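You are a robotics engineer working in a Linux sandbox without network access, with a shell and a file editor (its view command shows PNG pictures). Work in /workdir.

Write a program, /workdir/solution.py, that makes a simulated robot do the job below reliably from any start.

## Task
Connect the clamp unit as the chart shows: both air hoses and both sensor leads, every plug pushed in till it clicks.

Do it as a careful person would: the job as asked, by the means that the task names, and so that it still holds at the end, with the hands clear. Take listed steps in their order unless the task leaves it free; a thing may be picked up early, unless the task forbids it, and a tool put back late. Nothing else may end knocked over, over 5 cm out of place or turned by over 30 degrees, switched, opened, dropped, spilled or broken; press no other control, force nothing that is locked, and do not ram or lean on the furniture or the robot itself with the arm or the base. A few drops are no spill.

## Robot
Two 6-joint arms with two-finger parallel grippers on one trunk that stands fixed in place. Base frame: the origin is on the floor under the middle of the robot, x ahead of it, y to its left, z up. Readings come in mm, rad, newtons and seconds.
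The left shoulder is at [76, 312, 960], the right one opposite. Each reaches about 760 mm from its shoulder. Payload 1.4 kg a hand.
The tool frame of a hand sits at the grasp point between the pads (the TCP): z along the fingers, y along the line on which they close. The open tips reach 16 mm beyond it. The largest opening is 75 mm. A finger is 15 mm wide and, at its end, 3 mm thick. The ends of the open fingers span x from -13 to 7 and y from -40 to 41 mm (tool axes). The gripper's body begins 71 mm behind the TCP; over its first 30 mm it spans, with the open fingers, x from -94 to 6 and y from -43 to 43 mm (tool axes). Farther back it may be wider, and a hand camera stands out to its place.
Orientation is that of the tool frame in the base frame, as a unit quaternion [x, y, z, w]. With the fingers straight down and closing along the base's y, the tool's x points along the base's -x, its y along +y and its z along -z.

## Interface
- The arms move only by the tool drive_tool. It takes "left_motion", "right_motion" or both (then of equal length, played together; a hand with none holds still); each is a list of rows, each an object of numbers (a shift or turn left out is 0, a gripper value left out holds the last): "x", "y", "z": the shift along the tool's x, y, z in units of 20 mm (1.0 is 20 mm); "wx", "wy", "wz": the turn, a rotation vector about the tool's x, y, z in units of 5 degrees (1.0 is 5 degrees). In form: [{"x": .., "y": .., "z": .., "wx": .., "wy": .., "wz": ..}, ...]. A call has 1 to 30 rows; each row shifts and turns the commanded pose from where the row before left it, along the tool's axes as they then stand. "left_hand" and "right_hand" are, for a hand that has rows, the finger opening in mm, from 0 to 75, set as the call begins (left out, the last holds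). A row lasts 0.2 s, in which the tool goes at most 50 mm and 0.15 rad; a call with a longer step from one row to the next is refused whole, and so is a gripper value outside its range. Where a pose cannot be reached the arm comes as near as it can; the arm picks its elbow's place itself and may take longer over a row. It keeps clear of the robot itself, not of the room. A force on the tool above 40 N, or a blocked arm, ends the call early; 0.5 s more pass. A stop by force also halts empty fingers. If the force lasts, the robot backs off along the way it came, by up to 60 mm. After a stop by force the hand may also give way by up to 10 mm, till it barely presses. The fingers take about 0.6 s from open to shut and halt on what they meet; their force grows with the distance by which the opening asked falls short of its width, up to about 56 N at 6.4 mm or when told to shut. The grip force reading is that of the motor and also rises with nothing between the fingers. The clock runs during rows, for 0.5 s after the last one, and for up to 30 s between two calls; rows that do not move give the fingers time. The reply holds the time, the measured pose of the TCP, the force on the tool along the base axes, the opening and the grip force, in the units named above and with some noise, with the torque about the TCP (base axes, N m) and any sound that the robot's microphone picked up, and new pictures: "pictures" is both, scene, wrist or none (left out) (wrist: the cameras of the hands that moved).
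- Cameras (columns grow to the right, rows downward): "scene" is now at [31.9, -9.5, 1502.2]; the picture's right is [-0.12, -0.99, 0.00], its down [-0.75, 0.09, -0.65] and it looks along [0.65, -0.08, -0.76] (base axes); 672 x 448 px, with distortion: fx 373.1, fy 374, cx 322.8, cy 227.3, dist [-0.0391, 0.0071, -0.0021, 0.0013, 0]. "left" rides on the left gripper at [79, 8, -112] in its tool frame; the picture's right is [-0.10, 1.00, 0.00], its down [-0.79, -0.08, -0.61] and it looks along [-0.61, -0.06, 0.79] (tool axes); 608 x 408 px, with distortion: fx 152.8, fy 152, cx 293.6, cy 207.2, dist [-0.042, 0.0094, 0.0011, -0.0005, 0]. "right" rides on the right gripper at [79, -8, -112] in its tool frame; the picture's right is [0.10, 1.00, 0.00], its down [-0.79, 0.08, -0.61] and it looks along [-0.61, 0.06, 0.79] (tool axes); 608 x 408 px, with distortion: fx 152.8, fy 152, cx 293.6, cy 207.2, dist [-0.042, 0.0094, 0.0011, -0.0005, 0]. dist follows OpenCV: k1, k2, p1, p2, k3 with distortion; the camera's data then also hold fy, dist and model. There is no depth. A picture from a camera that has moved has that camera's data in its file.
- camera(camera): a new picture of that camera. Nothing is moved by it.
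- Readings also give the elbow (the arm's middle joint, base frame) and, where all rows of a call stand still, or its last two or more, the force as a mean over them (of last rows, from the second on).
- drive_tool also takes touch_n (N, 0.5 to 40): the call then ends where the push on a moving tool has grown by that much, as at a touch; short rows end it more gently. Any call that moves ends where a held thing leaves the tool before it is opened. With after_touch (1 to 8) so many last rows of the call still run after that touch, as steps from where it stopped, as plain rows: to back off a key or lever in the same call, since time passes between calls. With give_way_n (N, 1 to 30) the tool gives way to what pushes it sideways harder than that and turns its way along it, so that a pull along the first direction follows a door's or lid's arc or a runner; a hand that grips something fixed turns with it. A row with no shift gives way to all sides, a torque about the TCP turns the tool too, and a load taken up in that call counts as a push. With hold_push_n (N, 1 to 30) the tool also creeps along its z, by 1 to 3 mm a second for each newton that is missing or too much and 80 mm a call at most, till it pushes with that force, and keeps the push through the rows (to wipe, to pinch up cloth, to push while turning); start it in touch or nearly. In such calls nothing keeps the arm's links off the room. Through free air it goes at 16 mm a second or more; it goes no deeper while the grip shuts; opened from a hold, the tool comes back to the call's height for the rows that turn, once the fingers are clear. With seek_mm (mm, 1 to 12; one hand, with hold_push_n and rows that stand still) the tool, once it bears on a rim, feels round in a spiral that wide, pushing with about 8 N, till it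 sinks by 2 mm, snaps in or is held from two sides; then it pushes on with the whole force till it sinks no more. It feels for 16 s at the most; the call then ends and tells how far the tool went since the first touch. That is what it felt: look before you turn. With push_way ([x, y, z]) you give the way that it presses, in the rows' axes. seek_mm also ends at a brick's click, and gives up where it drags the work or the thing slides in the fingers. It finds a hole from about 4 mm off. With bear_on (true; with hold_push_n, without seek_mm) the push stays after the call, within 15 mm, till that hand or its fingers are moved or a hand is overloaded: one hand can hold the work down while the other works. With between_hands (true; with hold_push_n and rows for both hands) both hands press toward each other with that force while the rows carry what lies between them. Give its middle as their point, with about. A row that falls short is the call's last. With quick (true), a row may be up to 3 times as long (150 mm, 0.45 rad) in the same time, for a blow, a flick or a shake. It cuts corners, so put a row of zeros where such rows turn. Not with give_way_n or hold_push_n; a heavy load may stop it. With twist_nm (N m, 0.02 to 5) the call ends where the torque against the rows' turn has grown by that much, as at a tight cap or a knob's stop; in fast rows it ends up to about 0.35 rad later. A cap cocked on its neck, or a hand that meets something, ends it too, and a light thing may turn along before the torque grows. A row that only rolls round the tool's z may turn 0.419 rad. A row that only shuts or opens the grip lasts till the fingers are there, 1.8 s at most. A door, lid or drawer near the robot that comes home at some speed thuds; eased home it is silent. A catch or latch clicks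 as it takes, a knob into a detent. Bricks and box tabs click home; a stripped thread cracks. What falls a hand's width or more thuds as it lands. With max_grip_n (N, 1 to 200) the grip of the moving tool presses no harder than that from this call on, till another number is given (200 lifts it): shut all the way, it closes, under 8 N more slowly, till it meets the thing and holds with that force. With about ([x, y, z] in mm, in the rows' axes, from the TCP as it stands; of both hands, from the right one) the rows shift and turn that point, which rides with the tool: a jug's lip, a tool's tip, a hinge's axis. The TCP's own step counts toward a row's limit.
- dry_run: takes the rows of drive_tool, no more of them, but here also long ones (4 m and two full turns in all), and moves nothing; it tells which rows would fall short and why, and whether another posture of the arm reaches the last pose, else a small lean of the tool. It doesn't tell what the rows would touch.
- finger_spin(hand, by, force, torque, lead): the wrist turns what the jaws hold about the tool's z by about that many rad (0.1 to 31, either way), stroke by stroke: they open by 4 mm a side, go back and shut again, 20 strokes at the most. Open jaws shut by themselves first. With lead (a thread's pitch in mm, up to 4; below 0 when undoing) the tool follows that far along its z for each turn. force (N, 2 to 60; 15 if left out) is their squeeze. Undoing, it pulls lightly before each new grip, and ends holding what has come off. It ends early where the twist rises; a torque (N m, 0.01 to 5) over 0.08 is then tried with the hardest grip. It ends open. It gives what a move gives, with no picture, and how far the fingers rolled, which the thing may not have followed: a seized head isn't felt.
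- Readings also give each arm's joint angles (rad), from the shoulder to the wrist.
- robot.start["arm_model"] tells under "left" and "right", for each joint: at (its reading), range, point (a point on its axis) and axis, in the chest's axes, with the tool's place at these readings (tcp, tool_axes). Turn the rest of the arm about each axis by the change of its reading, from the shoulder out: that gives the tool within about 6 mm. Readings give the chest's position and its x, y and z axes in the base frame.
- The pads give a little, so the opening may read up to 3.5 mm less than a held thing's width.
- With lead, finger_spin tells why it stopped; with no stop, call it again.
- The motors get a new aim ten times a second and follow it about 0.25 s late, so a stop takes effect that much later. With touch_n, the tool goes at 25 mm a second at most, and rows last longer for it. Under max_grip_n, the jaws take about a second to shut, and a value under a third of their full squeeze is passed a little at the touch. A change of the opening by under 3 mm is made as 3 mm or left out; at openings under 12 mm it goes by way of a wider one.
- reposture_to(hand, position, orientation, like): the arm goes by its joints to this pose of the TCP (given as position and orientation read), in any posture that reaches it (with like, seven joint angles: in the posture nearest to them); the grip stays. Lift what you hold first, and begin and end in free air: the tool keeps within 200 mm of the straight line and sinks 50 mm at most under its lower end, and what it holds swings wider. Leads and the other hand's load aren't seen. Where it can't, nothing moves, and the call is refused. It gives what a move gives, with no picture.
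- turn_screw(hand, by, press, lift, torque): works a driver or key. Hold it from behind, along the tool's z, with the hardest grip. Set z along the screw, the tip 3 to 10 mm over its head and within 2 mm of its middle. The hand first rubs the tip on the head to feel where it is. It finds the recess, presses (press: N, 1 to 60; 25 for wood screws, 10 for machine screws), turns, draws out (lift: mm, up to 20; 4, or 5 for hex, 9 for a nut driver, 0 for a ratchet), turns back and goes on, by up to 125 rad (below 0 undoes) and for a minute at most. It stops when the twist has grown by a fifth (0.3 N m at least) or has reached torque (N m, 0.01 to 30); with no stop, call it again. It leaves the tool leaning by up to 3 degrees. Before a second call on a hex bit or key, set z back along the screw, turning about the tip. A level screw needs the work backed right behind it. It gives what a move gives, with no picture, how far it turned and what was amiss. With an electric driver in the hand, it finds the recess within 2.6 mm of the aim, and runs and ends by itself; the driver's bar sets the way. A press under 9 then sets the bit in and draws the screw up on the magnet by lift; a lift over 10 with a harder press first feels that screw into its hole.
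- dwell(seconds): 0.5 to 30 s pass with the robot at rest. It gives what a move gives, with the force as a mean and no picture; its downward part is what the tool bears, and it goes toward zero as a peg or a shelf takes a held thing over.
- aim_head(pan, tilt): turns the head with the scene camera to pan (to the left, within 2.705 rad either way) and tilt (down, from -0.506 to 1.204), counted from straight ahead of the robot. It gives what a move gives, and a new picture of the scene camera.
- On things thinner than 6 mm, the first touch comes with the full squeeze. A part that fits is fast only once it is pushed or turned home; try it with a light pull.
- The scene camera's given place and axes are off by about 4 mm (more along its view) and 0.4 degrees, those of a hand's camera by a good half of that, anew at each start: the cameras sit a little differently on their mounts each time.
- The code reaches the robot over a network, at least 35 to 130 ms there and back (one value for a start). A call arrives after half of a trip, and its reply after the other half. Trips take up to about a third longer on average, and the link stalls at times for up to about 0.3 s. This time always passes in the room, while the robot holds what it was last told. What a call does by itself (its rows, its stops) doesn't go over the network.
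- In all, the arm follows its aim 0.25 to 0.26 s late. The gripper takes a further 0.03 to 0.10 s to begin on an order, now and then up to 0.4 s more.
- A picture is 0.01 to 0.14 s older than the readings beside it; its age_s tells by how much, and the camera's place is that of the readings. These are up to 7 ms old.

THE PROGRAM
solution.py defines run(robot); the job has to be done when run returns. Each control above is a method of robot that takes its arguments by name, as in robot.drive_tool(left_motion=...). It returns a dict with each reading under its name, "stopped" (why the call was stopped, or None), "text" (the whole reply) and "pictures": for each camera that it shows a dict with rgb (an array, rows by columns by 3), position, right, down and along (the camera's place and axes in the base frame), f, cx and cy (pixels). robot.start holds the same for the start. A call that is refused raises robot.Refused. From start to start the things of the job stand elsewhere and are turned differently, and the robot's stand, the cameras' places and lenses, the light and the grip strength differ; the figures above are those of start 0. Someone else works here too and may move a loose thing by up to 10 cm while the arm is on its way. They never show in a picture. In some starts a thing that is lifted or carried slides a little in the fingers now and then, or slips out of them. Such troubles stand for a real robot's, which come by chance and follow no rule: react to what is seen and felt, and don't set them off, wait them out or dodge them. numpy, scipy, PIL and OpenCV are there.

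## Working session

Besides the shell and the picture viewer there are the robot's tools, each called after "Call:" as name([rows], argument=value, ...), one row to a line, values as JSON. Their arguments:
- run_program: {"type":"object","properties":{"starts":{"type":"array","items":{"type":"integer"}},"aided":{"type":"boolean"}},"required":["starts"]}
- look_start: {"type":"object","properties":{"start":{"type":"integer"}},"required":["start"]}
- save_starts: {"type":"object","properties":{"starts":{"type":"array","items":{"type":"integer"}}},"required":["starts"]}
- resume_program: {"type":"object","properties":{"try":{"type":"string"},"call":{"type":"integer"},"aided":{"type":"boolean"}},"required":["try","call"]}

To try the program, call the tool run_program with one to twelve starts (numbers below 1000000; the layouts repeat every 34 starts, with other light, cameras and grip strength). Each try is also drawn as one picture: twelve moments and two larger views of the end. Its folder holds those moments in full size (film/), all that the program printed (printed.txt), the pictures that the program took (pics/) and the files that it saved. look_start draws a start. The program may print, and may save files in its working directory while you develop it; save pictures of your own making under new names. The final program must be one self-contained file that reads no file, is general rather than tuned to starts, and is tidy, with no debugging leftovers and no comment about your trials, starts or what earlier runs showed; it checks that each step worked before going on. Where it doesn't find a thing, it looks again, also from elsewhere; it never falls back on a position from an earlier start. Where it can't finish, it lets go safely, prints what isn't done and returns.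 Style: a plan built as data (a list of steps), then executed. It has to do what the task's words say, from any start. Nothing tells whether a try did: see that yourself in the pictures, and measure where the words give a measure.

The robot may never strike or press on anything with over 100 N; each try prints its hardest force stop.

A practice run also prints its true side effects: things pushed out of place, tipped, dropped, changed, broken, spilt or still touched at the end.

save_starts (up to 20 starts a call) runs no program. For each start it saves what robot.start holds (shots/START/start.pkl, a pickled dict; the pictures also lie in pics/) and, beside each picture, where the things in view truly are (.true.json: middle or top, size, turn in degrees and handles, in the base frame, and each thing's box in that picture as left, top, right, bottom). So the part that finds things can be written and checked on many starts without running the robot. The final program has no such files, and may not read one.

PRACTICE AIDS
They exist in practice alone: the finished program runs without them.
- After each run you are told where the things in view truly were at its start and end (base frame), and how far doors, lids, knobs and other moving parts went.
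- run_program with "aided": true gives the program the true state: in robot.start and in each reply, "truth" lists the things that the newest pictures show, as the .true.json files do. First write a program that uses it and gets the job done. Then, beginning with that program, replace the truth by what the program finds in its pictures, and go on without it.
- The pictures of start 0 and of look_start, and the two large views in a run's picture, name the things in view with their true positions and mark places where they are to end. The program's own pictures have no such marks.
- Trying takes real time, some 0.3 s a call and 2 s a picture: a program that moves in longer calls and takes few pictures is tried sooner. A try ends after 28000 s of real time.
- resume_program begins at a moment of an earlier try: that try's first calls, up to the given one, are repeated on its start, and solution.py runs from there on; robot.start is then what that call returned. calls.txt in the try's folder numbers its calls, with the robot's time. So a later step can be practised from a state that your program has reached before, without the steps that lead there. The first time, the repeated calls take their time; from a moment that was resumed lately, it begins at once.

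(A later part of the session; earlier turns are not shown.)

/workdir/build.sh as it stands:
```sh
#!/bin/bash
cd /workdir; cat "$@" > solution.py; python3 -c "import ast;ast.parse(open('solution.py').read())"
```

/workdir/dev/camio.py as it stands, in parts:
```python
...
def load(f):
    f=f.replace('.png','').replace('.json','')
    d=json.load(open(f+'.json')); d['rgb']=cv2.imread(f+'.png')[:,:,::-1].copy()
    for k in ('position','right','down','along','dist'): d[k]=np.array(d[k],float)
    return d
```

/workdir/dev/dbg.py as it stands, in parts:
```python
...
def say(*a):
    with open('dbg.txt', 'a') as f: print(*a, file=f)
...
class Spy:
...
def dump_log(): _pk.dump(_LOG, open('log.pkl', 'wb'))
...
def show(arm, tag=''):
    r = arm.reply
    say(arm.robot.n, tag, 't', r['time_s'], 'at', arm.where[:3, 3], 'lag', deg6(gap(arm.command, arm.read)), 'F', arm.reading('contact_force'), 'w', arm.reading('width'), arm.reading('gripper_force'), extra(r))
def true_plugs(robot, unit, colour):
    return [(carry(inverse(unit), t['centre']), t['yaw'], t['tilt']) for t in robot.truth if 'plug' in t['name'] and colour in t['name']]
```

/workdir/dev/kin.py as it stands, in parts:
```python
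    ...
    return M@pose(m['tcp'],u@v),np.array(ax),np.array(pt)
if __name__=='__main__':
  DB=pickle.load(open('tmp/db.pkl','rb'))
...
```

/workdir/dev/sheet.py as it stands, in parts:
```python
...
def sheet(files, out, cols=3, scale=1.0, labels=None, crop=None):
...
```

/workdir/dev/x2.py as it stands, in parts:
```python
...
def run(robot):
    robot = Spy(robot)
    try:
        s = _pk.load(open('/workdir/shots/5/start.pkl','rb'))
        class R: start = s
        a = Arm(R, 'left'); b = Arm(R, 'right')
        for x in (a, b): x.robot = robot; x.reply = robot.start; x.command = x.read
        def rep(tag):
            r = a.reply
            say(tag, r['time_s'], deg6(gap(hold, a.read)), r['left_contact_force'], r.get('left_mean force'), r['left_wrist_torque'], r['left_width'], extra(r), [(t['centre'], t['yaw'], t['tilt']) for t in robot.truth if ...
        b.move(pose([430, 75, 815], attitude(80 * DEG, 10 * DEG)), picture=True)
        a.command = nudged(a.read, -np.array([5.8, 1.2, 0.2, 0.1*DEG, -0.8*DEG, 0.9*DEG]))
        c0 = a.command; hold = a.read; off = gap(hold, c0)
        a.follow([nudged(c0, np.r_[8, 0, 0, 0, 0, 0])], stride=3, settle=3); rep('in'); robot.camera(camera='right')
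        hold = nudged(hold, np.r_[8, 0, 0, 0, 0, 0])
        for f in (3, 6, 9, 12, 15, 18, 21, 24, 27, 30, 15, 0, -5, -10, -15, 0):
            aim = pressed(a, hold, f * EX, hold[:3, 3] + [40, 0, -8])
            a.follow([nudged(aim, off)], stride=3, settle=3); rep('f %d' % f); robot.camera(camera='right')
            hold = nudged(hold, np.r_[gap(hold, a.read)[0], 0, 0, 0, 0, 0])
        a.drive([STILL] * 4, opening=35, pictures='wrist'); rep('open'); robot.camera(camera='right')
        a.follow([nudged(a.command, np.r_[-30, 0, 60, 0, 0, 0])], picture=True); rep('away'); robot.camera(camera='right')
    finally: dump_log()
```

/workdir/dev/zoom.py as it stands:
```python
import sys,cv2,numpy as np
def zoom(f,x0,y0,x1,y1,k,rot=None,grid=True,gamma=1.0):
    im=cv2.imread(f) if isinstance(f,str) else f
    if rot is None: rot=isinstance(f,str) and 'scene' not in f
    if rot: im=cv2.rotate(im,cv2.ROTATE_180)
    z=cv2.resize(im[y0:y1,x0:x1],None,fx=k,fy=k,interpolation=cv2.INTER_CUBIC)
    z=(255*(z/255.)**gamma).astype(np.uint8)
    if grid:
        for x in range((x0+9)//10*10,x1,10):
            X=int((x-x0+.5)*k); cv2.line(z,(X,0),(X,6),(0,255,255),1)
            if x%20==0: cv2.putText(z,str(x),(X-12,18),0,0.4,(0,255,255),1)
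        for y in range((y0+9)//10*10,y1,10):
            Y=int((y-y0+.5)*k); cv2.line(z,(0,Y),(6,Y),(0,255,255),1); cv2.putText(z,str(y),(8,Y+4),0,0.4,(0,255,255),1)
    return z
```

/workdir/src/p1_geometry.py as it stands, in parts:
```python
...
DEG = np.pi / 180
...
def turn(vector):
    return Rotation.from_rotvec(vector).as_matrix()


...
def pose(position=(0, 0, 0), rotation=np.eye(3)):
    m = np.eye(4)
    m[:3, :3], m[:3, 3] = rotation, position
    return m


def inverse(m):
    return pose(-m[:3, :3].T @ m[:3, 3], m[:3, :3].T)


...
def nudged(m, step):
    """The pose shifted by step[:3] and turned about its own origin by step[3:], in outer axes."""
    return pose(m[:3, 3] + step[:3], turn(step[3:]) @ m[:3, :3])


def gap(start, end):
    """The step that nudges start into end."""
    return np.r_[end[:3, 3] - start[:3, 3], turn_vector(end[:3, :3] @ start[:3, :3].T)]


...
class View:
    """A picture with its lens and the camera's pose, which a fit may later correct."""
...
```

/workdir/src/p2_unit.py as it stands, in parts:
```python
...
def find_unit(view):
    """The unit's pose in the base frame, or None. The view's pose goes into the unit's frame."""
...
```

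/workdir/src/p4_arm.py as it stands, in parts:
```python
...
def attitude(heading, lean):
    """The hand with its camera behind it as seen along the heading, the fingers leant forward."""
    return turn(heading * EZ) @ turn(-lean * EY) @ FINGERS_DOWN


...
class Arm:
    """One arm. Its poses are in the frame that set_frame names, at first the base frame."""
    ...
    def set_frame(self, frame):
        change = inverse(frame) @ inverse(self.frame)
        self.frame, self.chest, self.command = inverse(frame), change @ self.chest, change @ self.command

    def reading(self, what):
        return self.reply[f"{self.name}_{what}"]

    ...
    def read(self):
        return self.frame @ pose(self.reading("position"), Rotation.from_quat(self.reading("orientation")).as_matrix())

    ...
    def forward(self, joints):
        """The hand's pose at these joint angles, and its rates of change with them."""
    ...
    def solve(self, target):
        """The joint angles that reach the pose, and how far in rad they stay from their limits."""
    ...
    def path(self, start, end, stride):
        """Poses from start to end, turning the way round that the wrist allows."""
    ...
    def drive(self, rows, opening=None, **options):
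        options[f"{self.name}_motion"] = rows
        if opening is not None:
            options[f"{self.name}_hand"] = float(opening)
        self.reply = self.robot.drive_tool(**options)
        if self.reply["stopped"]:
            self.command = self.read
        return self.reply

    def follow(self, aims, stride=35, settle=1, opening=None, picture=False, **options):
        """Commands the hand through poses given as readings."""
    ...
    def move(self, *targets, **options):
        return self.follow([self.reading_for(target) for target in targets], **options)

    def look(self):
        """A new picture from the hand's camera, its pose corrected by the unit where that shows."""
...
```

```bash
cd /workdir && cat runs/008_start5/dbg.txt; ls runs/008_start5/pics | grep png | tr '\n' ' '
```

```text
in 39.9 [ 0.  -0.1 -0.2  0.   0.   0. ] [-1.5, 0.7, 0.1] [-1.2, 0.36, 0.21] [0.02, -0.02, 0.01] 12.6 [] ([430.0, 196.0, 789.0], -89.0, 91)
f 3 40.9 [-8.  -0.1 -0.2  0.   0.   0. ] [-0.7, 0.2, -0.3] None [0.02, -0.02, 0.03] 12.6 ['left hand out of reach, approached as far as the arm can: row 1 (row 1: the arm would meet the other arm; short by 3.0 mm and 0.017 rad)'] ([430.0, 196.0, 789.0], -89.0, 91)
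f 6 43.2 [ 4.2 -1.8  7.2 -0.7 -2.2  0. ] [0.9, 0.2, -2.2] [1.04, -0.29, -1.05] [0.01, 0.03, -0.02] 12.6 [] ([435.0, 194.0, 797.0], -84.0, 93)
f 9 45.4 [ 2.2 -2.   8.6 -0.6 -2.7  0.1] [-1.5, 0.4, -2.2] None [-0.03, 0.02, -0.01] 12.6 ['left hand out of reach, approached as far as the arm can: row 7 (row 7: the arm would meet the other arm; short by 3.0 mm and 0.0 rad)'] ([436.0, 194.0, 798.0], -83.0, 93)
f 12 46.3 [ 0.  -2.   8.7 -0.6 -2.7  0.1] [-1.3, -0.2, -2.8] None [-0.01, 0.02, 0.0] 12.6 ['left hand out of reach, approached as far as the arm can: row 1 (row 1: the arm would meet the other arm; short by 3.0 mm and 0.0 rad)'] ([436.0, 194.0, 798.0], -83.0, 93)
f 15 49.0 [ 1.3 -0.4 11.1 -0.6 -2.8  0.3] [-2.7, -0.3, -1.9] [-3.34, 0.06, -2.06] [0.01, 0.02, -0.01] 12.6 [] ([437.0, 194.0, 800.0], -83.0, 93)
f 18 51.4 [ 0.2 -0.1 11.2 -0.7 -2.7  0.4] [-5.5, 0.0, -1.8] None [0.04, 0.03, -0.03] 12.6 ['left hand out of reach, approached as far as the arm can: row 8 (row 8: the arm would meet the other arm; short by 3.0 mm and 0.0 rad)'] ([437.0, 194.0, 800.0], -83.0, 93)
f 21 53.6 [ 0.  -0.1 11.5 -0.6 -2.9  0.4] [-3.4, -1.9, -1.8] None [-0.01, 0.03, -0.02] 12.6 ['left hand out of reach, approached as far as the arm can: row 7 (row 7: the arm would meet the other arm; short by 3.0 mm and 0.017 rad)'] ([437.0, 194.0, 800.0], -83.0, 93)
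f 24 55.1 [ 3.4 -0.7 13.8 -0.9 -3.7  0.5] [-3.8, 1.6, -2.0] None [0.0, 0.06, -0.03] 12.6 ['left hand out of reach, approached as far as the arm can: row 4 (row 4: the arm would meet the other arm; short by 4.0 mm and 0.017 rad)'] ([441.0, 193.0, 803.0], -81.0, 94)
f 27 56.4 [ 0.  -0.8 13.8 -0.9 -3.7  0.5] [-3.6, -0.3, -1.4] None [-0.04, 0.03, 0.0] 12.6 ['left hand out of reach, approached as far as the arm can: row 3 (row 3: the arm would meet the other arm; short by 3.0 mm and 0.0 rad)'] ([441.0, 193.0, 803.0], -81.0, 94)
f 30 59.2 [ 1.1  0.  14.8 -1.2 -3.6  0.8] [-8.1, 0.0, -2.7] [-7.71, -0.64, -3.1] [-0.02, 0.06, -0.04] 12.6 [] ([441.0, 194.0, 804.0], -82.0, 93)
f 15 67.9 [-56.4   6.5 -12.4   0.8   6.3  -1.5] [-1.8, 0.5, 0.5] [-1.04, 0.51, 0.08] [-0.03, -0.01, 0.05] 12.6 [] ([386.0, 203.0, 776.0], -105.0, 84)
f 0 79.9 [-144.1   25.   -11.2    4.2   24.6   -5.3] [0.6, 0.0, -0.3] [0.5, -0.04, -0.87] [0.03, -0.06, -0.06] 12.6 [] ([239.0, 220.0, 773.0], -143.0, 66)
f -5 84.9 [-26.9  24.4   2.1   3.7  23.1  -6.3] [3.6, -0.2, -2.2] None [-0.04, -0.05, -0.06] 12.6 ["left hand out of reach, approached as far as the arm can: row 1 (row 1: the arm would meet the robot's body; short by 4.0 mm and 0.0 rad)"] ([214.0, 219.0, 787.0], -141.0, 68)
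f -10 85.8 [ 0.  24.4  2.1  3.7 23.1 -6.3] [4.3, -0.1, -2.4] None [-0.04, -0.09, -0.03] 12.6 ["left hand out of reach, approached as far as the arm can: row 1 (row 1: the arm would meet the robot's body; short by 3.0 mm and 0.0 rad)"] ([214.0, 219.0, 787.0], -141.0, 68)
f -15 86.8 [ 0.  24.4  2.1  3.7 23.1 -6.3] [4.3, -0.4, -2.1] None [-0.05, -0.08, -0.05] 12.6 ["left hand out of reach, approached as far as the arm can: row 1 (row 1: the arm would meet the robot's body; short by 3.0 mm and 0.017 rad)"] ([214.0, 219.0, 787.0], -141.0, 68)
f 0 92.9 [49.2  0.  10.8  0.3 11.9 -2.5] [1.3, -0.8, -1.2] [0.56, 0.04, -1.03] [0.01, -0.02, -0.03] 12.6 [] ([263.0, 195.0, 798.0], -118.0, 79)
open 94.7 [ 0.2  0.  10.9  0.3 11.9 -2.5] [0.6, 0.0, -1.2] [0.95, 0.07, -0.85] [-0.05, 0.0, -0.02] 34.6 ['heard: thud, thud, thud'] ([261.0, -75.0, 7.0], 21.0, 90)
away 96.0 [-14.7  -1.7  73.3  -0.1  11.2  -2.8] [0.3, 0.4, -1.1] None [-0.01, 0.02, 0.01] 34.6 [] ([104.0, 266.0, 7.0], -153.0, 90)
023_left.png 024_right.png 027_right.png 029_right.png 032_right.png 034_right.png 036_right.png 039_right.png 041_right.png 043_right.png 046_right.png 048_right.png 050_right.png 054_right.png 059_right.png 062_right.png 065_right.png 067_right.png 070_right.png 071_left.png 072_right.png 073_left.png 074_right.png 
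```

View /workdir/runs/008_start5/pics/024_right.png

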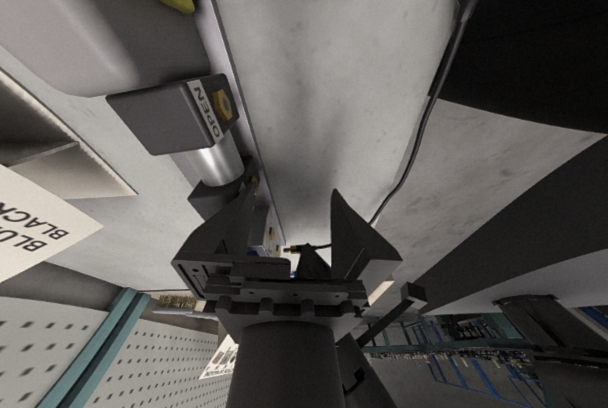

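```bash
cd /workdir && sed -i "/b.move(pose/d; s/; robot.camera(camera='right')//g; s/stride=3, settle=3)/stride=3, settle=3, picture=True)/g" dev/x2.py && ./build.sh src/p1_geometry.py src/p2_unit.py src/p4_arm.py dev/dbg.py dev/x2.py
```

```text
(no output)
```

Call:
resume_program(try="006_start5", call=16, aided=true)

```text
start 5: the program ran to its end; ended at 103 s after 21 calls; force stops 6, the hardest at 45 N; side effects: cu black a on the floor; cu black b on the floor; picture: runs/009_start5/film.png
truly, at the start (base frame, mm): blue air hose middle [553.0, 425.0, 744.0]; blue hose plug middle [452.0, 401.0, 747.0], turned -55.0 degrees; blue hose plug middle [495.0, 339.0, 747.0], turned -55.0 degrees; black air hose middle [344.0, 190.0, 744.0]; black hose plug middle [362.0, 379.0, 747.0], turned -5.0 degrees; black hose plug middle [327.0, 2.0, 747.0], turned -5.0 degrees; yellow sensor lead middle [318.0, -306.0, 744.0]; yellow sensor plug middle [322.0, -116.0, 747.0], turned -1.0 degrees; yellow sensor plug middle [314.0, -495.0, 747.0], turned -1.0 degrees; green sensor lead middle [631.0, -476.0, 744.0]; green sensor plug middle [530.0, -448.0, 747.0], turned -84.0 degrees; green sensor plug middle [538.0, -524.0, 747.0], turned -84.0 degrees
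truly, at the end (base frame, mm): blue air hose middle [553.0, 425.0, 744.0]; blue hose plug middle [452.0, 401.0, 747.0], turned -55.0 degrees; blue hose plug middle [495.0, 339.0, 747.0], turned -55.0 degrees; black hose plug middle [243.0, 239.0, 7.0], turned -88.0 degrees; yellow sensor lead middle [318.0, -306.0, 744.0]; yellow sensor plug middle [322.0, -116.0, 747.0], turned -1.0 degrees; yellow sensor plug middle [314.0, -495.0, 747.0], turned -1.0 degrees; green sensor lead middle [631.0, -476.0, 744.0]; green sensor plug middle [530.0, -448.0, 747.0], turned -84.0 degrees; green sensor plug middle [538.0, -524.0, 747.0], turned -84.0 degrees
```

```bash
cd /workdir && cat runs/009_start5/dbg.txt; ls runs/009_start5/pics | grep png | tr '\n' ' '
```

```text
in 35.5 [ 7.  -1.   1.1 -0.3 -0.2  0.2] [-2.2, 0.6, -0.3] [-1.96, 0.92, 0.44] [0.0, -0.05, 0.02] 12.6 [] ([437.0, 194.0, 791.0], -88.0, 91)
f 3 38.2 [ 0.3  0.3  2.6 -0.5 -0.1  0.2] [-0.8, -1.2, -2.7] [-1.08, -0.69, -2.92] [0.03, 0.11, -0.01] 12.6 [] ([437.0, 194.0, 791.0], -89.0, 90)
f 6 40.8 [ 1.2  0.3  4.6 -0.6  0.2  0.3] [-4.7, 0.5, -7.7] [-4.16, -0.42, -8.78] [-0.03, 0.25, 0.0] 12.6 [] ([437.0, 194.0, 792.0], -91.0, 89)
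f 9 43.4 [ 1.1  1.1  7.4 -0.8  0.7  0.4] [-7.4, -0.3, -6.7] [-7.81, -1.36, -6.51] [0.01, 0.3, 0.02] 12.6 [] ([437.0, 195.0, 794.0], -99.0, 86)
f 12 46.1 [ 1.7  1.1 10.6 -0.6  1.2  0.4] [-11.0, -1.8, -7.2] [-11.35, -0.16, -8.33] [-0.01, 0.46, 0.02] 12.6 [] ([437.0, 195.0, 796.0], -108.0, 82)
f 15 48.9 [ 1.5  1.4 13.6 -0.7  1.3  0.6] [-15.9, -1.0, -9.1] [-15.93, -0.93, -9.17] [-0.05, 0.5, -0.04] 12.6 [] ([437.0, 195.0, 797.0], -114.0, 79)
f 18 51.8 [ 1.8  1.6 16.3 -1.1  1.4  0.8] [-18.3, -0.6, -8.1] [-18.12, -1.15, -8.41] [-0.04, 0.47, -0.06] 12.6 [] ([437.0, 195.0, 798.0], -119.0, 76)
f 21 54.2 [ 1.1  1.7 21.3 -1.2  2.1  0.7] [-1.7, -0.7, -2.4] [-24.5, -1.06, -0.21] [0.03, 0.02, -0.01] 12.6 ['stops so far: 1', 'stopped in row 10 (left hand): the arm was blocked; the commanded pose is now the measured one'] ([442.0, 195.0, 803.0], -138.0, 61)
f 24 65.5 [36.8  2.6 47.2 -1.3 -7.3  1.5] [-25.1, 2.3, 3.5] [-25.16, 1.84, 4.34] [0.0, 0.42, -0.02] 12.6 ['stops so far: 1'] ([462.0, 196.0, 820.0], -157.0, 3)
f 27 67.1 [-4.3  2.5 43.1 -0.7 -4.6  1.2] [0.5, -1.0, -0.2] None [0.0, 0.0, -0.01] 12.6 ['stops so far: 2', 'stopped in row 5 (left hand): the arm was blocked; the commanded pose is now the measured one'] ([462.0, 196.0, 818.0], -157.0, 4)
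f 30 76.6 [ 4.1  5.6 52.5 -1.8 -2.2  1.3] [-1.4, -0.3, -0.1] None [0.02, 0.03, -0.02] 12.6 ['stops so far: 3', 'stopped in row 12 (left hand): the arm was blocked (hand on something outside); the commanded pose is now the measured one'] ([463.0, 199.0, 828.0], -156.0, 15)
f 15 81.5 [-3.5  5.6 39.3 -0.8  0.6  1. ] [-1.2, -0.5, 3.8] None [0.02, -0.1, 0.02] 12.6 ['stops so far: 4, the hardest at 42 N', 'stopped in row 22 (left hand): the force on the tool passed its limit at 42 N (the readings are from after the stop); the commanded pose is now the measured one'] ([459.0, 199.0, 816.0], -156.0, 18)
f 0 84.5 [-1.3  4.8 38.4 -0.  -0.3  0.9] [-0.7, -0.5, 6.8] None [0.03, -0.06, -0.02] 12.6 ['stops so far: 5, the hardest at 45 N', 'stopped in row 9 (left hand): the force on the tool passed its limit at 45 N (the readings are from after the stop); the commanded pose is now the measured one'] ([459.0, 199.0, 816.0], -156.0, 17)
f -5 88.7 [-2.7  3.8 37.   0.1 -1.2  0.6] [0.6, 0.3, 8.6] None [-0.04, -0.09, -0.03] 12.6 ['stops so far: 6, the hardest at 45 N', 'stopped in row 14 (left hand): the force on the tool passed its limit at 45 N (the readings are from after the stop); the commanded pose is now the measured one'] ([457.0, 200.0, 814.0], -156.0, 16)
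f -10 92.8 [-4.   3.3 33.8  0.7 -1.9  0.3] [-8.2, 2.1, 17.7] None [-0.15, -0.21, -0.01] 12.6 ['stops so far: 7, the hardest at 45 N', 'stopped in row 18 (left hand): the force on the tool passed its limit at 43 N (the readings are from after the stop); the commanded pose is now the measured one'] ([454.0, 200.0, 812.0], -156.0, 15)
f -15 96.5 [-0.5  3.  33.6  1.1 -2.9  0.4] [-6.3, 1.7, 17.0] None [-0.21, -0.16, -0.03] 12.6 ['stops so far: 8, the hardest at 45 N', 'stopped in row 16 (left hand): the force on the tool passed its limit at 42 N (the readings are from after the stop); the commanded pose is now the measured one'] ([454.0, 200.0, 812.0], -156.0, 14)
f 0 98.4 [ 1.1  4.4 34.1  1.4 -2.9  0.4] [-7.5, 1.6, 16.0] None [-0.15, -0.17, -0.03] 12.6 ['stops so far: 9, the hardest at 45 N', 'stopped in row 7 (left hand): the force on the tool passed its limit at 44 N (the readings are from after the stop); the commanded pose is now the measured one'] ([454.0, 200.0, 812.0], -156.0, 14)
open 101.3 [-0.4  9.6 36.6  2.7 -2.9  0.9] [-2.1, 1.8, 3.2] [-2.74, 1.86, 3.91] [-0.07, -0.08, -0.03] 34.5 ['heard: thud, thud', 'stops so far: 9, the hardest at 45 N'] ([-123.0, 282.0, 7.0], 49.0, 90)
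away 102.6 [-29.4   4.9  87.7   1.5  -2.9   0.1] [1.1, -0.4, -1.0] None [-0.01, -0.03, -0.04] 34.6 ['stops so far: 9, the hardest at 45 N'] ([-123.0, 282.0, 7.0], 49.0, 90)
023_left.png 024_left.png 025_left.png 027_left.png 028_left.png 030_left.png 031_left.png 033_left.png 034_left.png 038_left.png 039_left.png 043_left.png 044_left.png 046_left.png 047_left.png 052_left.png 053_left.png 054_left.png 
```

```bash
cd /workdir && export OMP_NUM_THREADS=1 && cat > dev/stiff.py <<'E'
import pickle,sys,numpy as np
exec(open('src/p1_geometry.py').read()+open('src/p2_unit.py').read()+open('src/p4_arm.py').read())
np.set_printoptions(precision=2, suppress=True, linewidth=200)
class R: pass
def replay(L,start,name):
    r=R(); r.start=start if isinstance(start,dict) else pickle.load(open(f'shots/{start}/start.pkl','rb'))
    a=Arm(r,name); cmd=a.read; out=[]
    for i,(n,k,rep) in enumerate(L):
        if n!='drive_tool' or name+'_motion' not in k: continue
        a.reply=rep
        for row in k[name+'_motion']:
            g=lambda s: np.array([row.get(c,0) for c in s])
            cmd=cmd@pose(g('xyz')*20,turn(g(('wx','wy','wz'))*5*DEG))
        if rep['stopped']: cmd=a.read
        q=a.joints; m,J=a.forward(q)
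        tgt=nudged(m,gap(a.read,cmd)); qq=q.copy()
        for _ in range(6):
            mm,JJ=a.forward(qq); qq+=np.linalg.solve(JJ,gap(mm,tgt))
        W=np.r_[a.reading('contact_force'),np.array(a.reading('wrist_torque'))*1000]
        out.append((i+1,qq-q,-J.T@W/1000,q,J,W))
    return out
if __name__=='__main__':
    A=pickle.load(open('runs/006_start5/log.pkl','rb')); B=pickle.load(open('runs/009_start5/log.pkl','rb'))
    o=replay(A,5,'left')+replay(A[:16]+B[:7],5,'left')[-7:]
    for i,dq,tau,q,J,W in o: print(i,dq/DEG,tau,q/DEG)
    dq=np.array([x[1] for x in o if x[0]>=10]); tau=np.array([x[2] for x in o if x[0]>=10])
    for j in range(6):
        p=np.polyfit(dq[:,j],tau[:,j],1); print(j,p,np.std(tau[:,j]-np.polyval(p,dq[:,j])))
    print(o[-1][4])
E
python3 dev/stiff.py
```

```text
1 [-0.   -0.42  0.21 -0.42 -0.49 -0.92] [ 0.    0.08  0.52  0.35 -0.06  0.01] [-38.5    0.69  99.58  80.39  90.41 -37.7 ]
4 [ 0.31 -0.11  0.49 -1.08  0.92  0.82] [ 0.02 -0.34 -0.95 -0.59 -0.    0.05] [ 18.62  12.2  128.92  12.89  98.09  16.5 ]
5 [-0.01  0.3  -0.14  0.46  0.75  0.76] [ 0.18 -0.43 -0.8  -0.43 -0.06  0.06] [ 38.39  23.32 112.41  20.23 107.03  33.69]
6 [ 0.03  0.31 -0.15  0.23  0.34  0.79] [ 0.01 -0.1  -0.01  0.05  0.01  0.02] [ -4.81  15.01 127.08  31.28 117.4   78.09]
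7 [ 0.19  0.4  -0.33 -0.18  0.29  0.74] [ 0.17  0.36  0.19 -0.02 -0.18  0.06] [ -4.93  21.43 130.18  22.17 117.4   78.21]
8 [0. 0. 0. 0. 0. 0.] [-0.54  0.96  1.18  0.43  0.12 -0.04] [ -4.7   25.1  130.98  18.11 117.69  78.21]
9 [-0.07 -0.1   0.19 -0.3  -0.03 -0.12] [-0.07 -0.49 -0.66 -0.3   0.12  0.04] [ -4.7   25.21 130.98  18.11 117.69  78.21]
10 [-0.2  -0.07 -0.4   1.18 -0.07 -0.25] [ 0.41 -0.51 -0.46 -0.11 -0.19  0.04] [ -4.58  17.7  128.51  26.87 117.69  79.18]
11 [ 0.2  -0.23  0.05  0.33 -0.78 -1.17] [ 0.07 -0.06 -0.63 -0.43 -0.04 -0.  ] [ 22.    11.52 139.69   1.32 101.53  20.51]
12 [ 0.23  0.13 -0.37  1.54 -0.79 -1.08] [-0.09 -0.15 -0.71 -0.41  0.01  0.01] [ 19.19  17.7  131.09   2.12 100.1   17.82]
13 [ 0.14  0.21 -0.46  1.62 -0.8  -1.14] [-0.07 -0.2  -0.69 -0.37  0.04  0.02] [ 18.39  19.88 127.83   3.21  99.69  17.02]
14 [ 0.12  0.09 -0.12  1.3  -0.78 -0.85] [ 0.08 -0.4  -0.83 -0.43 -0.06 -0.02] [ 18.62  20.23 127.02   5.1   99.01  15.7 ]
15 [ 0.14 -0.21  0.18  1.03 -0.96 -0.71] [-0.27  0.19 -0.16 -0.13  0.11 -0.06] [ 18.68  20.4  127.02   5.1   98.89  15.58]
16 [ 0.25 -0.5   0.51  0.69 -0.63 -0.42] [ 0.1  -0.1  -0.11 -0.03 -0.05 -0.03] [ 18.68  20.28 127.02   5.1   98.61  15.58]
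17 [ 0.2  -0.37  0.23  0.97 -0.57 -0.48] [ 0.16  0.   -0.55 -0.36 -0.09  0.05] [ 18.62  20.68 126.51   5.21  98.49  15.58]
18 [ 0.16 -0.28  0.2   1.06 -0.57 -0.74] [ 0.14  0.03 -0.16 -0.08 -0.1  -0.03] [ 18.51  21.2  125.82   5.33  98.49  15.58]
19 [ 0.22 -0.34  0.32  0.74 -0.6  -0.81] [ 0.09 -0.25 -0.76 -0.43 -0.05 -0.  ] [ 18.22  21.72 125.02   5.9   98.38  15.58]
20 [ 0.23 -0.11  0.11  0.29 -0.34 -0.78] [ 0.18  1.47 -0.03 -0.33 -0.18  0.03] [ 18.11  22.   124.27   6.59  98.2   15.53]
21 [ 0.24  0.12  0.11 -0.49 -0.15 -0.74] [-0.45  1.07 -0.94 -0.86  0.07 -0.04] [ 17.88  22.17 123.59   7.68  97.92  15.3 ]
22 [ 0.11  0.15  0.33 -1.53 -0.23 -0.91] [-0.57  2.02 -0.33 -0.68  0.1  -0.02] [ 17.82  22.57 122.73   8.82  97.8   15.18]
23 [ 0.04  0.23  0.26 -2.14 -0.19 -0.91] [-0.66  2.6  -0.54 -1.03  0.08 -0.  ] [ 17.7   22.98 122.21   9.51  97.57  15.13]
24 [ 0.11  0.36  0.18 -2.72  0.1  -0.94] [-0.63  2.77 -0.69 -1.18  0.09  0.01] [ 17.48  23.38 121.41  10.43  97.29  14.9 ]
25 [ 0.04  0.31  0.22 -3.41  0.17 -0.96] [-0.79  2.81 -1.06 -1.48  0.12  0.  ] [ 17.48  24.01 120.61  11.29  97.29  14.9 ]
26 [ 0.    0.02  0.16 -3.74  0.33 -1.07] [-0.46  1.1  -1.64 -1.41  0.08  0.04] [ 17.3   24.69 119.92  11.97  96.89  14.73]
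27 [-0.01  0.17 -0.19 -3.86  0.56 -0.92] [-0.6   1.24 -1.75 -1.55  0.17  0.02] [ 17.19  24.98 119.4   12.49  96.72  14.73]
28 [-0.03  0.16 -0.09 -4.61  0.73 -1.  ] [-0.97  0.97 -2.32 -1.92  0.34 -0.01] [ 17.07  25.5  118.72  13.41  96.49  14.5 ]
29 [-0.09  0.05 -0.14 -5.03  0.88 -1.01] [-1.42  0.71 -2.64 -2.05  0.52 -0.06] [ 17.02  26.13 117.91  14.21  96.2   14.38]
30 [-0.08  0.05 -0.02 -5.85  1.04 -1.07] [-1.08  0.92 -2.37 -1.98  0.39 -0.03] [ 16.79  26.59 117.    15.13  95.91  14.21]
17 [ 0.11 -0.08  0.18  0.87 -0.59 -0.78] [ 0.   -0.42 -0.95 -0.5  -0.01  0.01] [ 18.39  21.2  125.42   5.61  98.49  15.58]
18 [ 0.27 -0.39 -0.27 -2.03  0.48 -0.59] [-0.53 -1.14 -0.98 -0.41  0.27 -0.03] [ 17.99  21.2  124.9    6.07  98.09  15.53]
19 [ 0.11 -0.78 -0.37 -5.51  1.25 -0.66] [-0.31 -3.69 -4.1  -1.87  0.31  0.01] [ 17.88  21.2  124.22   7.1   97.92  15.53]
20 [ 0.16 -0.88 -0.63 -9.15  2.37 -0.62] [-0.86 -3.74 -4.82 -2.39  0.51 -0.03] [ 17.59  21.2  123.19   8.59  97.52  15.41]
21 [ -0.11  -1.17  -0.46 -13.19   2.91  -0.63] [-1.79 -4.49 -6.26 -3.27  0.98 -0.11] [ 17.48  21.08 122.1   10.2   97.52  15.41]
22 [ -0.25  -1.12  -0.99 -16.45   3.7   -0.79] [-2.07 -5.91 -8.71 -4.58  1.16 -0.04] [ 17.3   21.08 121.18  11.17  97.29  15.41]
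23 [ -0.27  -1.27  -1.49 -19.45   4.71  -0.83] [-2.18 -5.85 -9.36 -5.06  1.16  0.01] [ 16.9   21.03 120.72  11.92  96.77  15.41]
0 [182.5   -0.76] 0.47722831203956956
1 [273.68   0.66] 0.8555172393963973
2 [275.79  -1.44] 1.3281626177685741
3 [13.32 -0.53] 0.21954340531929048
4 [13.89  0.11] 0.115829553534396
5 [-0.57 -0.02] 0.033953604299268046
[[-103.58 -137.06 -372.85 -224.25   45.09   -0.08]
 [-367.9    41.7   113.44   68.23  160.39  -44.05]
 [  -0.   -362.07 -267.36  -68.62    7.18    0.72]
 [   0.      0.29    0.29    0.29    0.86   -0.46]
 [   0.      0.96    0.96    0.96   -0.26    0.02]
 [  -1.      0.      0.     -0.      0.44    0.89]]
```

```bash
cd /workdir && cat > dev/x3.py <<'E'
def run(robot):
    robot = Spy(robot)
    try:
        arms = {n: Arm(robot, n) for n in ('left', 'right')}
        for a in arms.values(): a.move(pose([230, a.side * 470, 1000], attitude(0, 0)))
        view = View(robot.aim_head(pan=0.0, tilt=1.0)['pictures']['scene'])
        U = find_unit(view); say(U[:3, 3]); say(robot.truth); T = robot.truth
        _pk.dump((U, T), open('U.pk', 'wb'))
        for a in arms.values(): a.set_frame(U)
        rng = np.random.default_rng(1)
        for name, y0, colour in (('left', 135, 'black'), ('right', -105, 'yellow')):
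            a = arms[name]; L = 28 * DEG; robot.truth = T
            P = sorted(true_plugs(robot, U, colour), key=lambda p: -a.side * p[0][1])
            a.move(pose([-70, y0, 90], attitude(0, L)), opening=35, picture=True); v = a.look(); show(a, 'cal %.2f' % v.share)
            a.move(pose([-55, y0, 60], attitude(0, L)), picture=True); v = a.look(); show(a, 'cal %.2f' % v.share)
            q0, _ = a.solve(a.command); off = inverse(a.forward(q0)[0]) @ a.command
            for i in range(24):
                dq = rng.uniform(-1, 1, 6) * np.array([0.6, 0.8, 0.8, 2, 2, 2]) * DEG
                a.follow([a.forward(q0 + dq)[0] @ off], settle=i % 3)
            if robot.start['truth'] and CLOSE:
                c = P[0][0]
                for dx, z in ((75, 25), (90, 20)):
                    a.move(pose([c[0] + dx, c[1] + a.side * 12, z + 30], attitude(0, 32 * DEG)), pose([c[0] + dx, c[1] + a.side * 12, z], attitude(0, 32 * DEG)), picture=True); v = a.look(); show(a, 'close %.2f' % v.share)
                    _pk.dump(v.pose, open(f'pose{robot.n}.pk', 'wb'))
            a.move(pose([-70, a.side * 300, 150], attitude(0, L)))
    finally: dump_log()
CLOSE = True
E
./build.sh src/p1_geometry.py src/p2_unit.py src/p4_arm.py dev/dbg.py dev/x3.py
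```

```text
(no output)
```

Call:
run_program(starts=[5,4], aided=true)

```text
start 5: the program ran to its end; ended at 83 s after 61 calls; force stops 0; side effects: none; picture: runs/010_start5/film.png
truly, at the start (base frame, mm): blue air hose middle [553.0, 425.0, 744.0]; blue hose plug middle [452.0, 401.0, 747.0], turned -55.0 degrees; blue hose plug middle [495.0, 339.0, 747.0], turned -55.0 degrees; black air hose middle [344.0, 190.0, 744.0]; black hose plug middle [362.0, 379.0, 747.0], turned -5.0 degrees; black hose plug middle [327.0, 2.0, 747.0], turned -5.0 degrees; yellow sensor lead middle [318.0, -306.0, 744.0]; yellow sensor plug middle [322.0, -116.0, 747.0], turned -1.0 degrees; yellow sensor plug middle [314.0, -495.0, 747.0], turned -1.0 degrees; green sensor lead middle [631.0, -476.0, 744.0]; green sensor plug middle [530.0, -448.0, 747.0], turned -84.0 degrees; green sensor plug middle [538.0, -524.0, 747.0], turned -84.0 degrees
truly, at the end (base frame, mm): blue air hose middle [553.0, 425.0, 744.0]; blue hose plug middle [453.0, 401.0, 747.0], turned -55.0 degrees; blue hose plug middle [495.0, 339.0, 747.0], turned -55.0 degrees; black air hose middle [344.0, 190.0, 744.0]; black hose plug middle [362.0, 379.0, 747.0], turned -5.0 degrees; black hose plug middle [327.0, 2.0, 747.0], turned -5.0 degrees; yellow sensor lead middle [318.0, -306.0, 744.0]; yellow sensor plug middle [322.0, -116.0, 747.0], turned -1.0 degrees; yellow sensor plug middle [314.0, -495.0, 747.0], turned -1.0 degrees; green sensor lead middle [631.0, -476.0, 744.0]; green sensor plug middle [530.0, -448.0, 747.0], turned -84.0 degrees; green sensor plug middle [538.0, -524.0, 747.0], turned -84.0 degrees; connection chart middle [754.0, -135.0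, 903.0], turned -94.0 degrees

start 4: the program ran to its end; ended at 84 s after 61 calls; force stops 0; side effects: none; picture: runs/010_start4/film.png
truly, at the start (base frame, mm): blue air hose middle [579.0, 444.0, 744.0]; blue hose plug middle [477.0, 428.0, 747.0], turned -60.0 degrees; blue hose plug middle [515.0, 362.0, 747.0], turned -60.0 degrees; black air hose middle [405.0, 194.0, 744.0]; black hose plug middle [401.0, 384.0, 747.0], turned 1.0 degrees; black hose plug middle [409.0, 5.0, 747.0], turned 1.0 degrees; yellow sensor lead middle [369.0, -300.0, 744.0]; yellow sensor plug middle [381.0, -111.0, 747.0], turned -4.0 degrees; yellow sensor plug middle [357.0, -489.0, 747.0], turned -4.0 degrees; green sensor lead middle [651.0, -448.0, 744.0]; green sensor plug middle [548.0, -430.0, 747.0], turned -79.0 degrees; green sensor plug middle [563.0, -504.0, 747.0], turned -79.0 degrees
truly, at the end (base frame, mm): blue air hose middle [579.0, 444.0, 744.0]; blue hose plug middle [477.0, 428.0, 747.0], turned -60.0 degrees; blue hose plug middle [515.0, 362.0, 747.0], turned -60.0 degrees; black air hose middle [405.0, 194.0, 744.0]; black hose plug middle [401.0, 384.0, 747.0], turned 1.0 degrees; black hose plug middle [409.0, 5.0, 747.0], turned 1.0 degrees; yellow sensor lead middle [369.0, -300.0, 744.0]; yellow sensor plug middle [381.0, -111.0, 747.0], turned -4.0 degrees; yellow sensor plug middle [357.0, -489.0, 747.0], turned -4.0 degrees; green sensor lead middle [651.0, -448.0, 744.0]; green sensor plug middle [548.0, -430.0, 747.0], turned -79.0 degrees; green sensor plug middle [563.0, -504.0, 747.0], turned -79.0 degrees; connection chart middle [727.0, -38.0, 903.0], turned -85.0 degrees
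```

```bash
cd /workdir && export OMP_NUM_THREADS=1 && grep -v "^\[{" runs/010_start5/dbg.txt; ls runs/010_start{4,5}/pics | grep png | tr '\n' ' '; cat > tmp/f.py <<'E'
exec(open('dev/stiff.py').read().split("if __name__")[0])
for st in (5,4):
  for name in ('left','right'):
    o=replay(pickle.load(open(f'runs/010_start{st}/log.pkl','rb')),st,name)
    o=o[3:27]
    dq=np.array([x[1] for x in o])/DEG; q=np.array([x[3] for x in o])/DEG; mv=np.diff(q,axis=0); dq=dq[1:]
    print(st,name)
    for j in range(6):
        p=dq[mv[:,j]>0.1,j]; m=dq[mv[:,j]<-0.1,j]
        print('  j',j,'plus %.2f +-%.2f  minus %.2f +-%.2f'%(p.mean(),p.std(),m.mean(),m.std()), len(p),len(m))
    if st==5 and name=='left':
        for a,b in zip(mv,dq): print(a,b)
E
python3 tmp/f.py
```

```text
[463.41 -73.94 740.  ]
4 cal 0.87 t 12.4 at [-69.96 140.79  87.29] lag [-2.3  0.6  1.1  0.1  0.8 -0.8] F [-0.9, 1.6, 0.6] w 35.0 0.1 []
5 cal 0.81 t 14.2 at [-58.38 134.36  59.06] lag [-3.3 -0.4 -0.8 -0.5  0.9  0.4] F [-1.0, 1.0, 0.4] w 35.0 0.0 []
30 close 0.76 t 42.2 at [-26.36 467.61  25.2 ] lag [-2.4  0.5  0.2 -0.2  0.8  0.8] F [-0.8, 0.6, 1.0] w 35.0 0.1 []
31 close 0.72 t 43.6 at [ -8.68 465.83  27.37] lag [-1.9 -0.1  6.5 -0.4  0.2  0.5] F [-11.4, -2.5, 29.0] w 34.7 0.0 []
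33 cal 0.83 t 49.1 at [ -67.2  -100.74   87.77] lag [-1.1  0.  -1.1 -0.   0.6  1. ] F [-0.9, -0.7, 0.9] w 35.0 0.0 []
34 cal 0.79 t 50.9 at [ -57.16 -103.41   60.63] lag [-2.2  0.8  0.5  0.1  0.8  0.9] F [0.0, -0.1, -0.3] w 35.0 0.0 []
59 close 0.76 t 79.0 at [ -72.49 -426.13   24.51] lag [-1.2 -0.5 -0.6 -0.   0.4 -0.7] F [0.6, -0.2, 1.6] w 35.0 0.1 []
60 close 0.75 t 80.5 at [ -63.17 -431.7    21.92] lag [ 0.5  0.3  2.   0.6  0.1 -0.1] F [0.3, -0.4, 0.8] w 35.0 0.0 []
000_left.png 000_right.png 000_scene.png 003_scene.png 004_left.png 006_left.png 036_left.png 037_left.png 040_right.png 042_right.png 072_right.png 073_right.png 000_left.png 000_right.png 000_scene.png 003_scene.png 004_left.png 006_left.png 036_left.png 037_left.png 040_right.png 041_right.png 071_right.png 073_right.png 5 left
  j 0 plus 0.01 +-0.07  minus -0.05 +-0.09 8 13
  j 1 plus 0.34 +-0.11  minus -0.15 +-0.15 9 11
  j 2 plus -0.18 +-0.20  minus -0.13 +-0.18 9 13
  j 3 plus 0.23 +-0.45  minus -0.61 +-0.42 9 7
  j 4 plus 0.69 +-0.18  minus -0.44 +-0.11 10 9
  j 5 plus 0.36 +-0.36  minus -0.46 +-0.29 8 10
[ 0.4  -0.4   0.57 -2.06  1.15  0.11] [-0.05 -0.04 -0.38 -0.41  0.61 -0.21]
[-0.52  0.11 -0.17  0.57 -1.49  0.  ] [-0.16  0.46 -0.63  0.68 -0.37 -0.68]
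[-0.29 -0.23  0.29  0.    0.11  0.8 ] [-0.01 -0.25 -0.19  0.    0.85  0.89]
[ 0.97  0.23 -0.17  0.   -0.17  0.63] [-0.06  0.29 -0.19 -0.11 -0.25  0.2 ]
[-0.52 -0.52 -0.23  1.78  1.15 -0.11] [-0.14 -0.13  0.02  0.18  0.34 -0.05]
[-0.57  0.11 -0.11 -1.66  0.    0.  ] [-0.07  0.38 -0.1  -1.01  0.41 -0.23]
[ 0.57 -0.11  0.92  0.11  0.    0.  ] [ 0.02 -0.   -0.32  0.67 -0.05 -0.65]
[-0.4   0.63 -0.4   1.38 -0.69  0.  ] [-0.14  0.34 -0.23  0.34 -0.47 -0.4 ]
[-0.17 -0.74  0.23  0.29  1.09 -1.09] [ 0.14 -0.07 -0.28  0.63  1.04 -0.57]
[ 0.29  0.   -0.34  0.11  0.4  -0.92] [ 0.01 -0.24 -0.18 -0.22  0.58 -0.43]
[-0.17  0.52  0.34  0.   -1.95  0.11] [ 0.02  0.35 -0.41  0.9  -0.31  0.19]
[ 0.69 -0.11 -0.52 -2.18  0.97  1.2 ] [ 0.15  0.02 -0.17 -0.77  0.88  0.81]
[ 0.11  0.74 -0.23 -0.11  0.69 -1.2 ] [ 0.06  0.14  0.04  0.31  0.62 -0.76]
[ 0.   -0.8   0.34  0.   -0.52 -0.11] [-0.02 -0.52  0.22 -0.16 -0.59 -0.31]
[-0.23  0.   -0.52 -0.11 -0.4   0.11] [ 0.05 -0.25 -0.12 -0.69 -0.51  0.07]
[-0.69  0.17 -0.23  2.12  0.34 -0.11] [-0.03  0.22  0.16  0.21  0.71  0.14]
[ 0.92  0.    0.74 -0.63  0.06 -0.23] [ 0.05  0.27  0.08 -0.79  0.22 -0.58]
[ 0.06 -0.17 -0.63 -0.97 -0.57  1.15] [ 0.08 -0.21 -0.09 -0.93 -0.36  0.66]
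[-0.29 -0.11  0.    0.    0.57 -0.23] [-0.   -0.19  0.1   0.43  0.68 -0.49]
[-0.17  0.4   0.8   0.   -0.06 -0.11] [ 0.02  0.51 -0.24  0.25 -0.28 -0.76]
[-0.4  -0.23 -0.8   0.   -0.23  0.  ] [-0.15 -0.28 -0.16  0.18 -0.53  0.12]
[0.97 0.34 0.8  1.38 0.11 1.2 ] [-0.06  0.36 -0.08  0.36  0.61  0.24]
[-0.17 -0.11 -1.2   0.11 -0.4  -2.06] [-0.17 -0.03  0.01 -0.8  -0.54 -0.78]
5 right
  j 0 plus 0.07 +-0.16  minus -0.02 +-0.11 10 9
  j 1 plus 0.12 +-0.22  minus -0.22 +-0.15 10 10
  j 2 plus -0.14 +-0.20  minus -0.24 +-0.14 11 8
  j 3 plus 0.76 +-0.23  minus -0.20 +-0.38 8 9
  j 4 plus 0.56 +-0.19  minus -0.42 +-0.42 11 10
  j 5 plus 0.65 +-0.34  minus -0.44 +-0.18 11 8
4 left
  j 0 plus 0.07 +-0.05  minus -0.06 +-0.11 8 12
  j 1 plus 0.25 +-0.09  minus -0.19 +-0.13 8 10
  j 2 plus -0.05 +-0.20  minus -0.13 +-0.26 10 12
  j 3 plus 0.48 +-0.18  minus -0.42 +-0.71 7 7
  j 4 plus 0.71 +-0.20  minus -0.41 +-0.17 11 10
  j 5 plus 0.45 +-0.33  minus -0.37 +-0.33 8 10
4 right
  j 0 plus 0.08 +-0.05  minus -0.05 +-0.09 12 11
  j 1 plus 0.09 +-0.07  minus -0.34 +-0.07 10 12
  j 2 plus 0.17 +-0.20  minus 0.03 +-0.17 10 8
  j 3 plus 0.47 +-0.19  minus -0.52 +-0.26 8 9
  j 4 plus 0.50 +-0.17  minus -0.54 +-0.28 11 9
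  j 5 plus 0.51 +-0.15  minus -0.36 +-0.32 9 8
```

```bash
cd /workdir && cat > tmp/v1.py <<'E'
import sys; sys.path.insert(0,'dev')
from zoom import *; from sheet import *
F=['runs/010_start5/pics/036_left.png','runs/010_start5/pics/072_right.png','runs/010_start4/pics/037_left.png','runs/010_start4/pics/073_right.png']
sheet([cv2.rotate(cv2.imread(f),cv2.ROTATE_180) for f in F],'tmp/b.png',2,1.5)
E
python3 tmp/v1.py
```

```text
[ WARN:0@0.039] global loadsave.cpp:275 findDecoder imread_('runs/010_start5/pics/072_right.png'): can't open/read file: check file path/integrity
Traceback (most recent call last):
  File "/workdir/tmp/v1.py", line 4, in <module>
    sheet([cv2.rotate(cv2.imread(f),cv2.ROTATE_180) for f in F],'tmp/b.png',2,1.5)
    ~~~~~^^^^^^^^^^^^^^^^^^^^^^^^^^^^^^^^^^^^^^^^^^^^^^^^^^^^^^^^^^^^^^^^^^^^^^^^^
  File "/workdir/dev/sheet.py", line 7, in sheet
    if scale!=1: im=cv2.resize(im,None,fx=scale,fy=scale,interpolation=cv2.INTER_AREA if scale<1 else cv2.INTER_CUBIC)
                    ~~~~~~~~~~^^^^^^^^^^^^^^^^^^^^^^^^^^^^^^^^^^^^^^^^^^^^^^^^^^^^^^^^^^^^^^^^^^^^^^^^^^^^^^^^^^^^^^^^
cv2.error: OpenCV(4.12.0) /io/opencv/modules/imgproc/src/resize.cpp:4208: error: (-215:Assertion failed) !ssize.empty() in function 'resize'
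```

View /workdir/tmp/b.png

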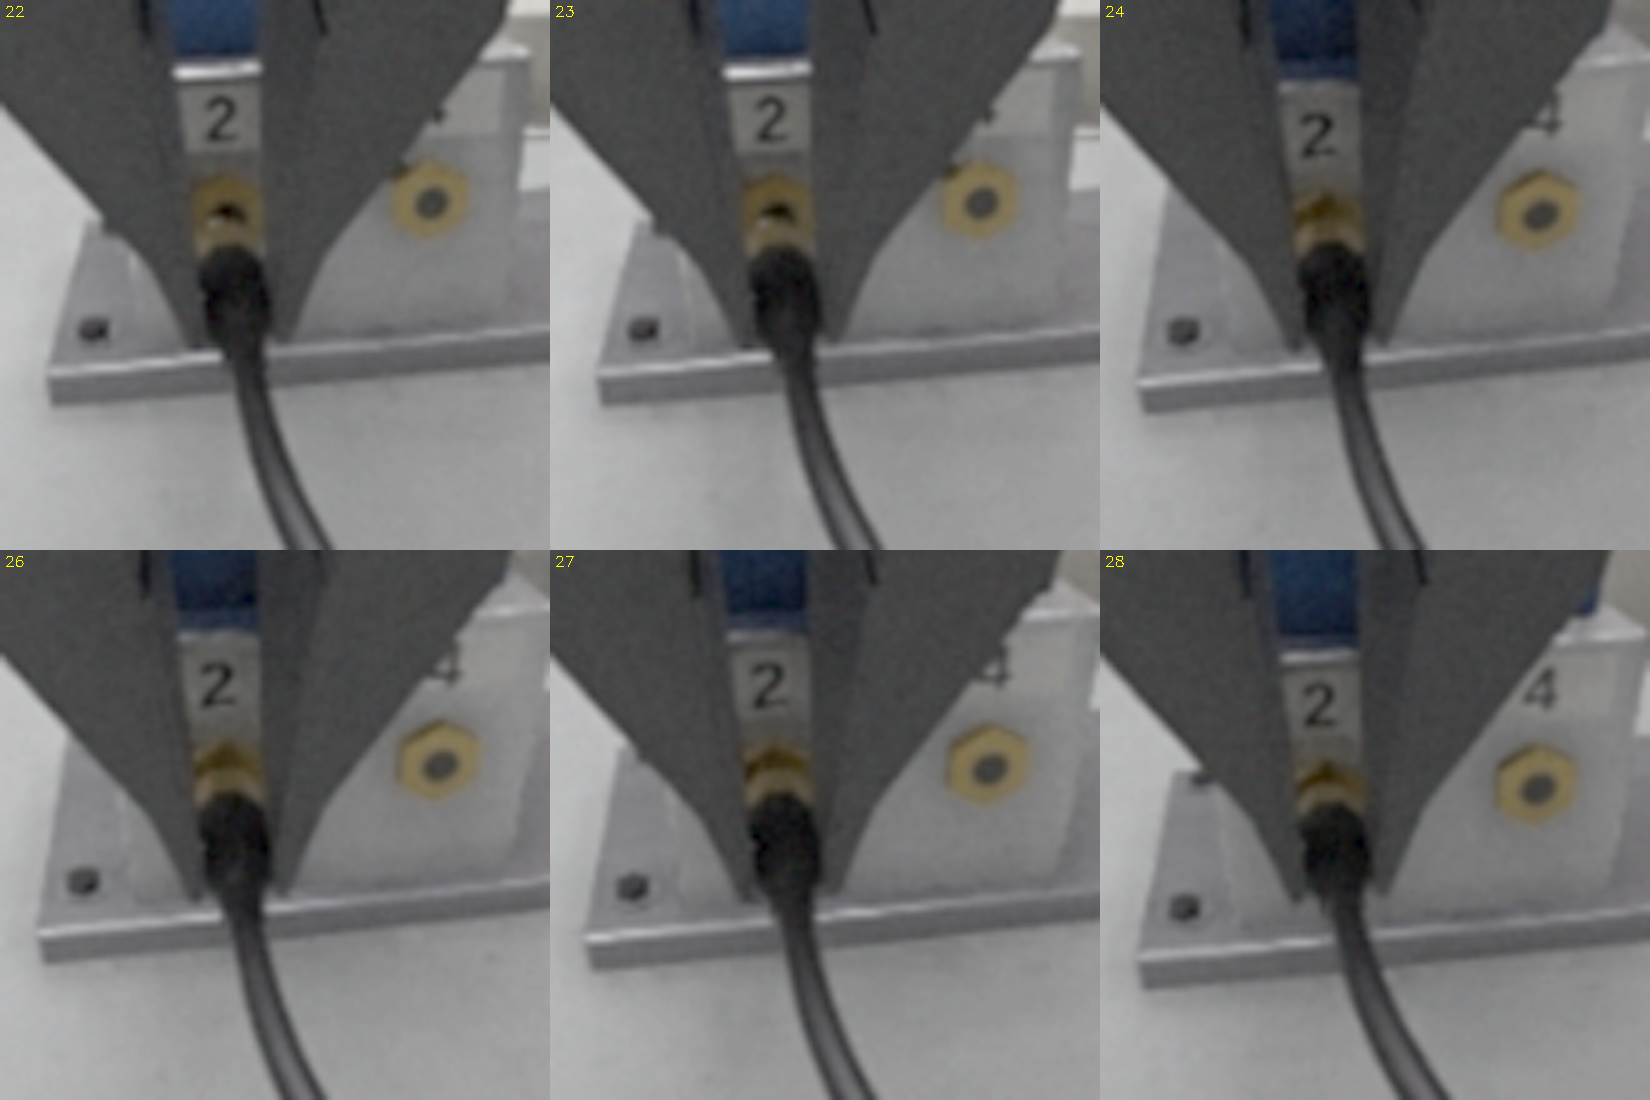

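```bash
cd /workdir && ls runs/010_start5/pics/*.png runs/010_start5/*.pk | tr '\n' ' '; cat > tmp/v1.py <<'E'
import sys; sys.path.insert(0,'dev')
from zoom import *; from sheet import *
F=['runs/010_start5/pics/036_left.png','runs/010_start5/pics/071_right.png','runs/010_start4/pics/037_left.png','runs/010_start4/pics/073_right.png']
sheet([cv2.rotate(cv2.imread(f),cv2.ROTATE_180) for f in F],'tmp/b.png',2,1.5)
E
python3 tmp/v1.py
```

```text
runs/010_start5/U.pk runs/010_start5/c003_scene.pk runs/010_start5/c004_left.pk runs/010_start5/c005_left.pk runs/010_start5/c030_left.pk runs/010_start5/c031_left.pk runs/010_start5/c033_right.pk runs/010_start5/c034_right.pk runs/010_start5/c059_right.pk runs/010_start5/c060_right.pk runs/010_start5/pics/000_left.png runs/010_start5/pics/000_right.png runs/010_start5/pics/000_scene.png runs/010_start5/pics/003_scene.png runs/010_start5/pics/004_left.png runs/010_start5/pics/006_left.png runs/010_start5/pics/036_left.png runs/010_start5/pics/037_left.png runs/010_start5/pics/040_right.png runs/010_start5/pics/041_right.png runs/010_start5/pics/071_right.png runs/010_start5/pics/073_right.png runs/010_start5/pose30.pk runs/010_start5/pose31.pk runs/010_start5/pose59.pk runs/010_start5/pose60.pk 
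```

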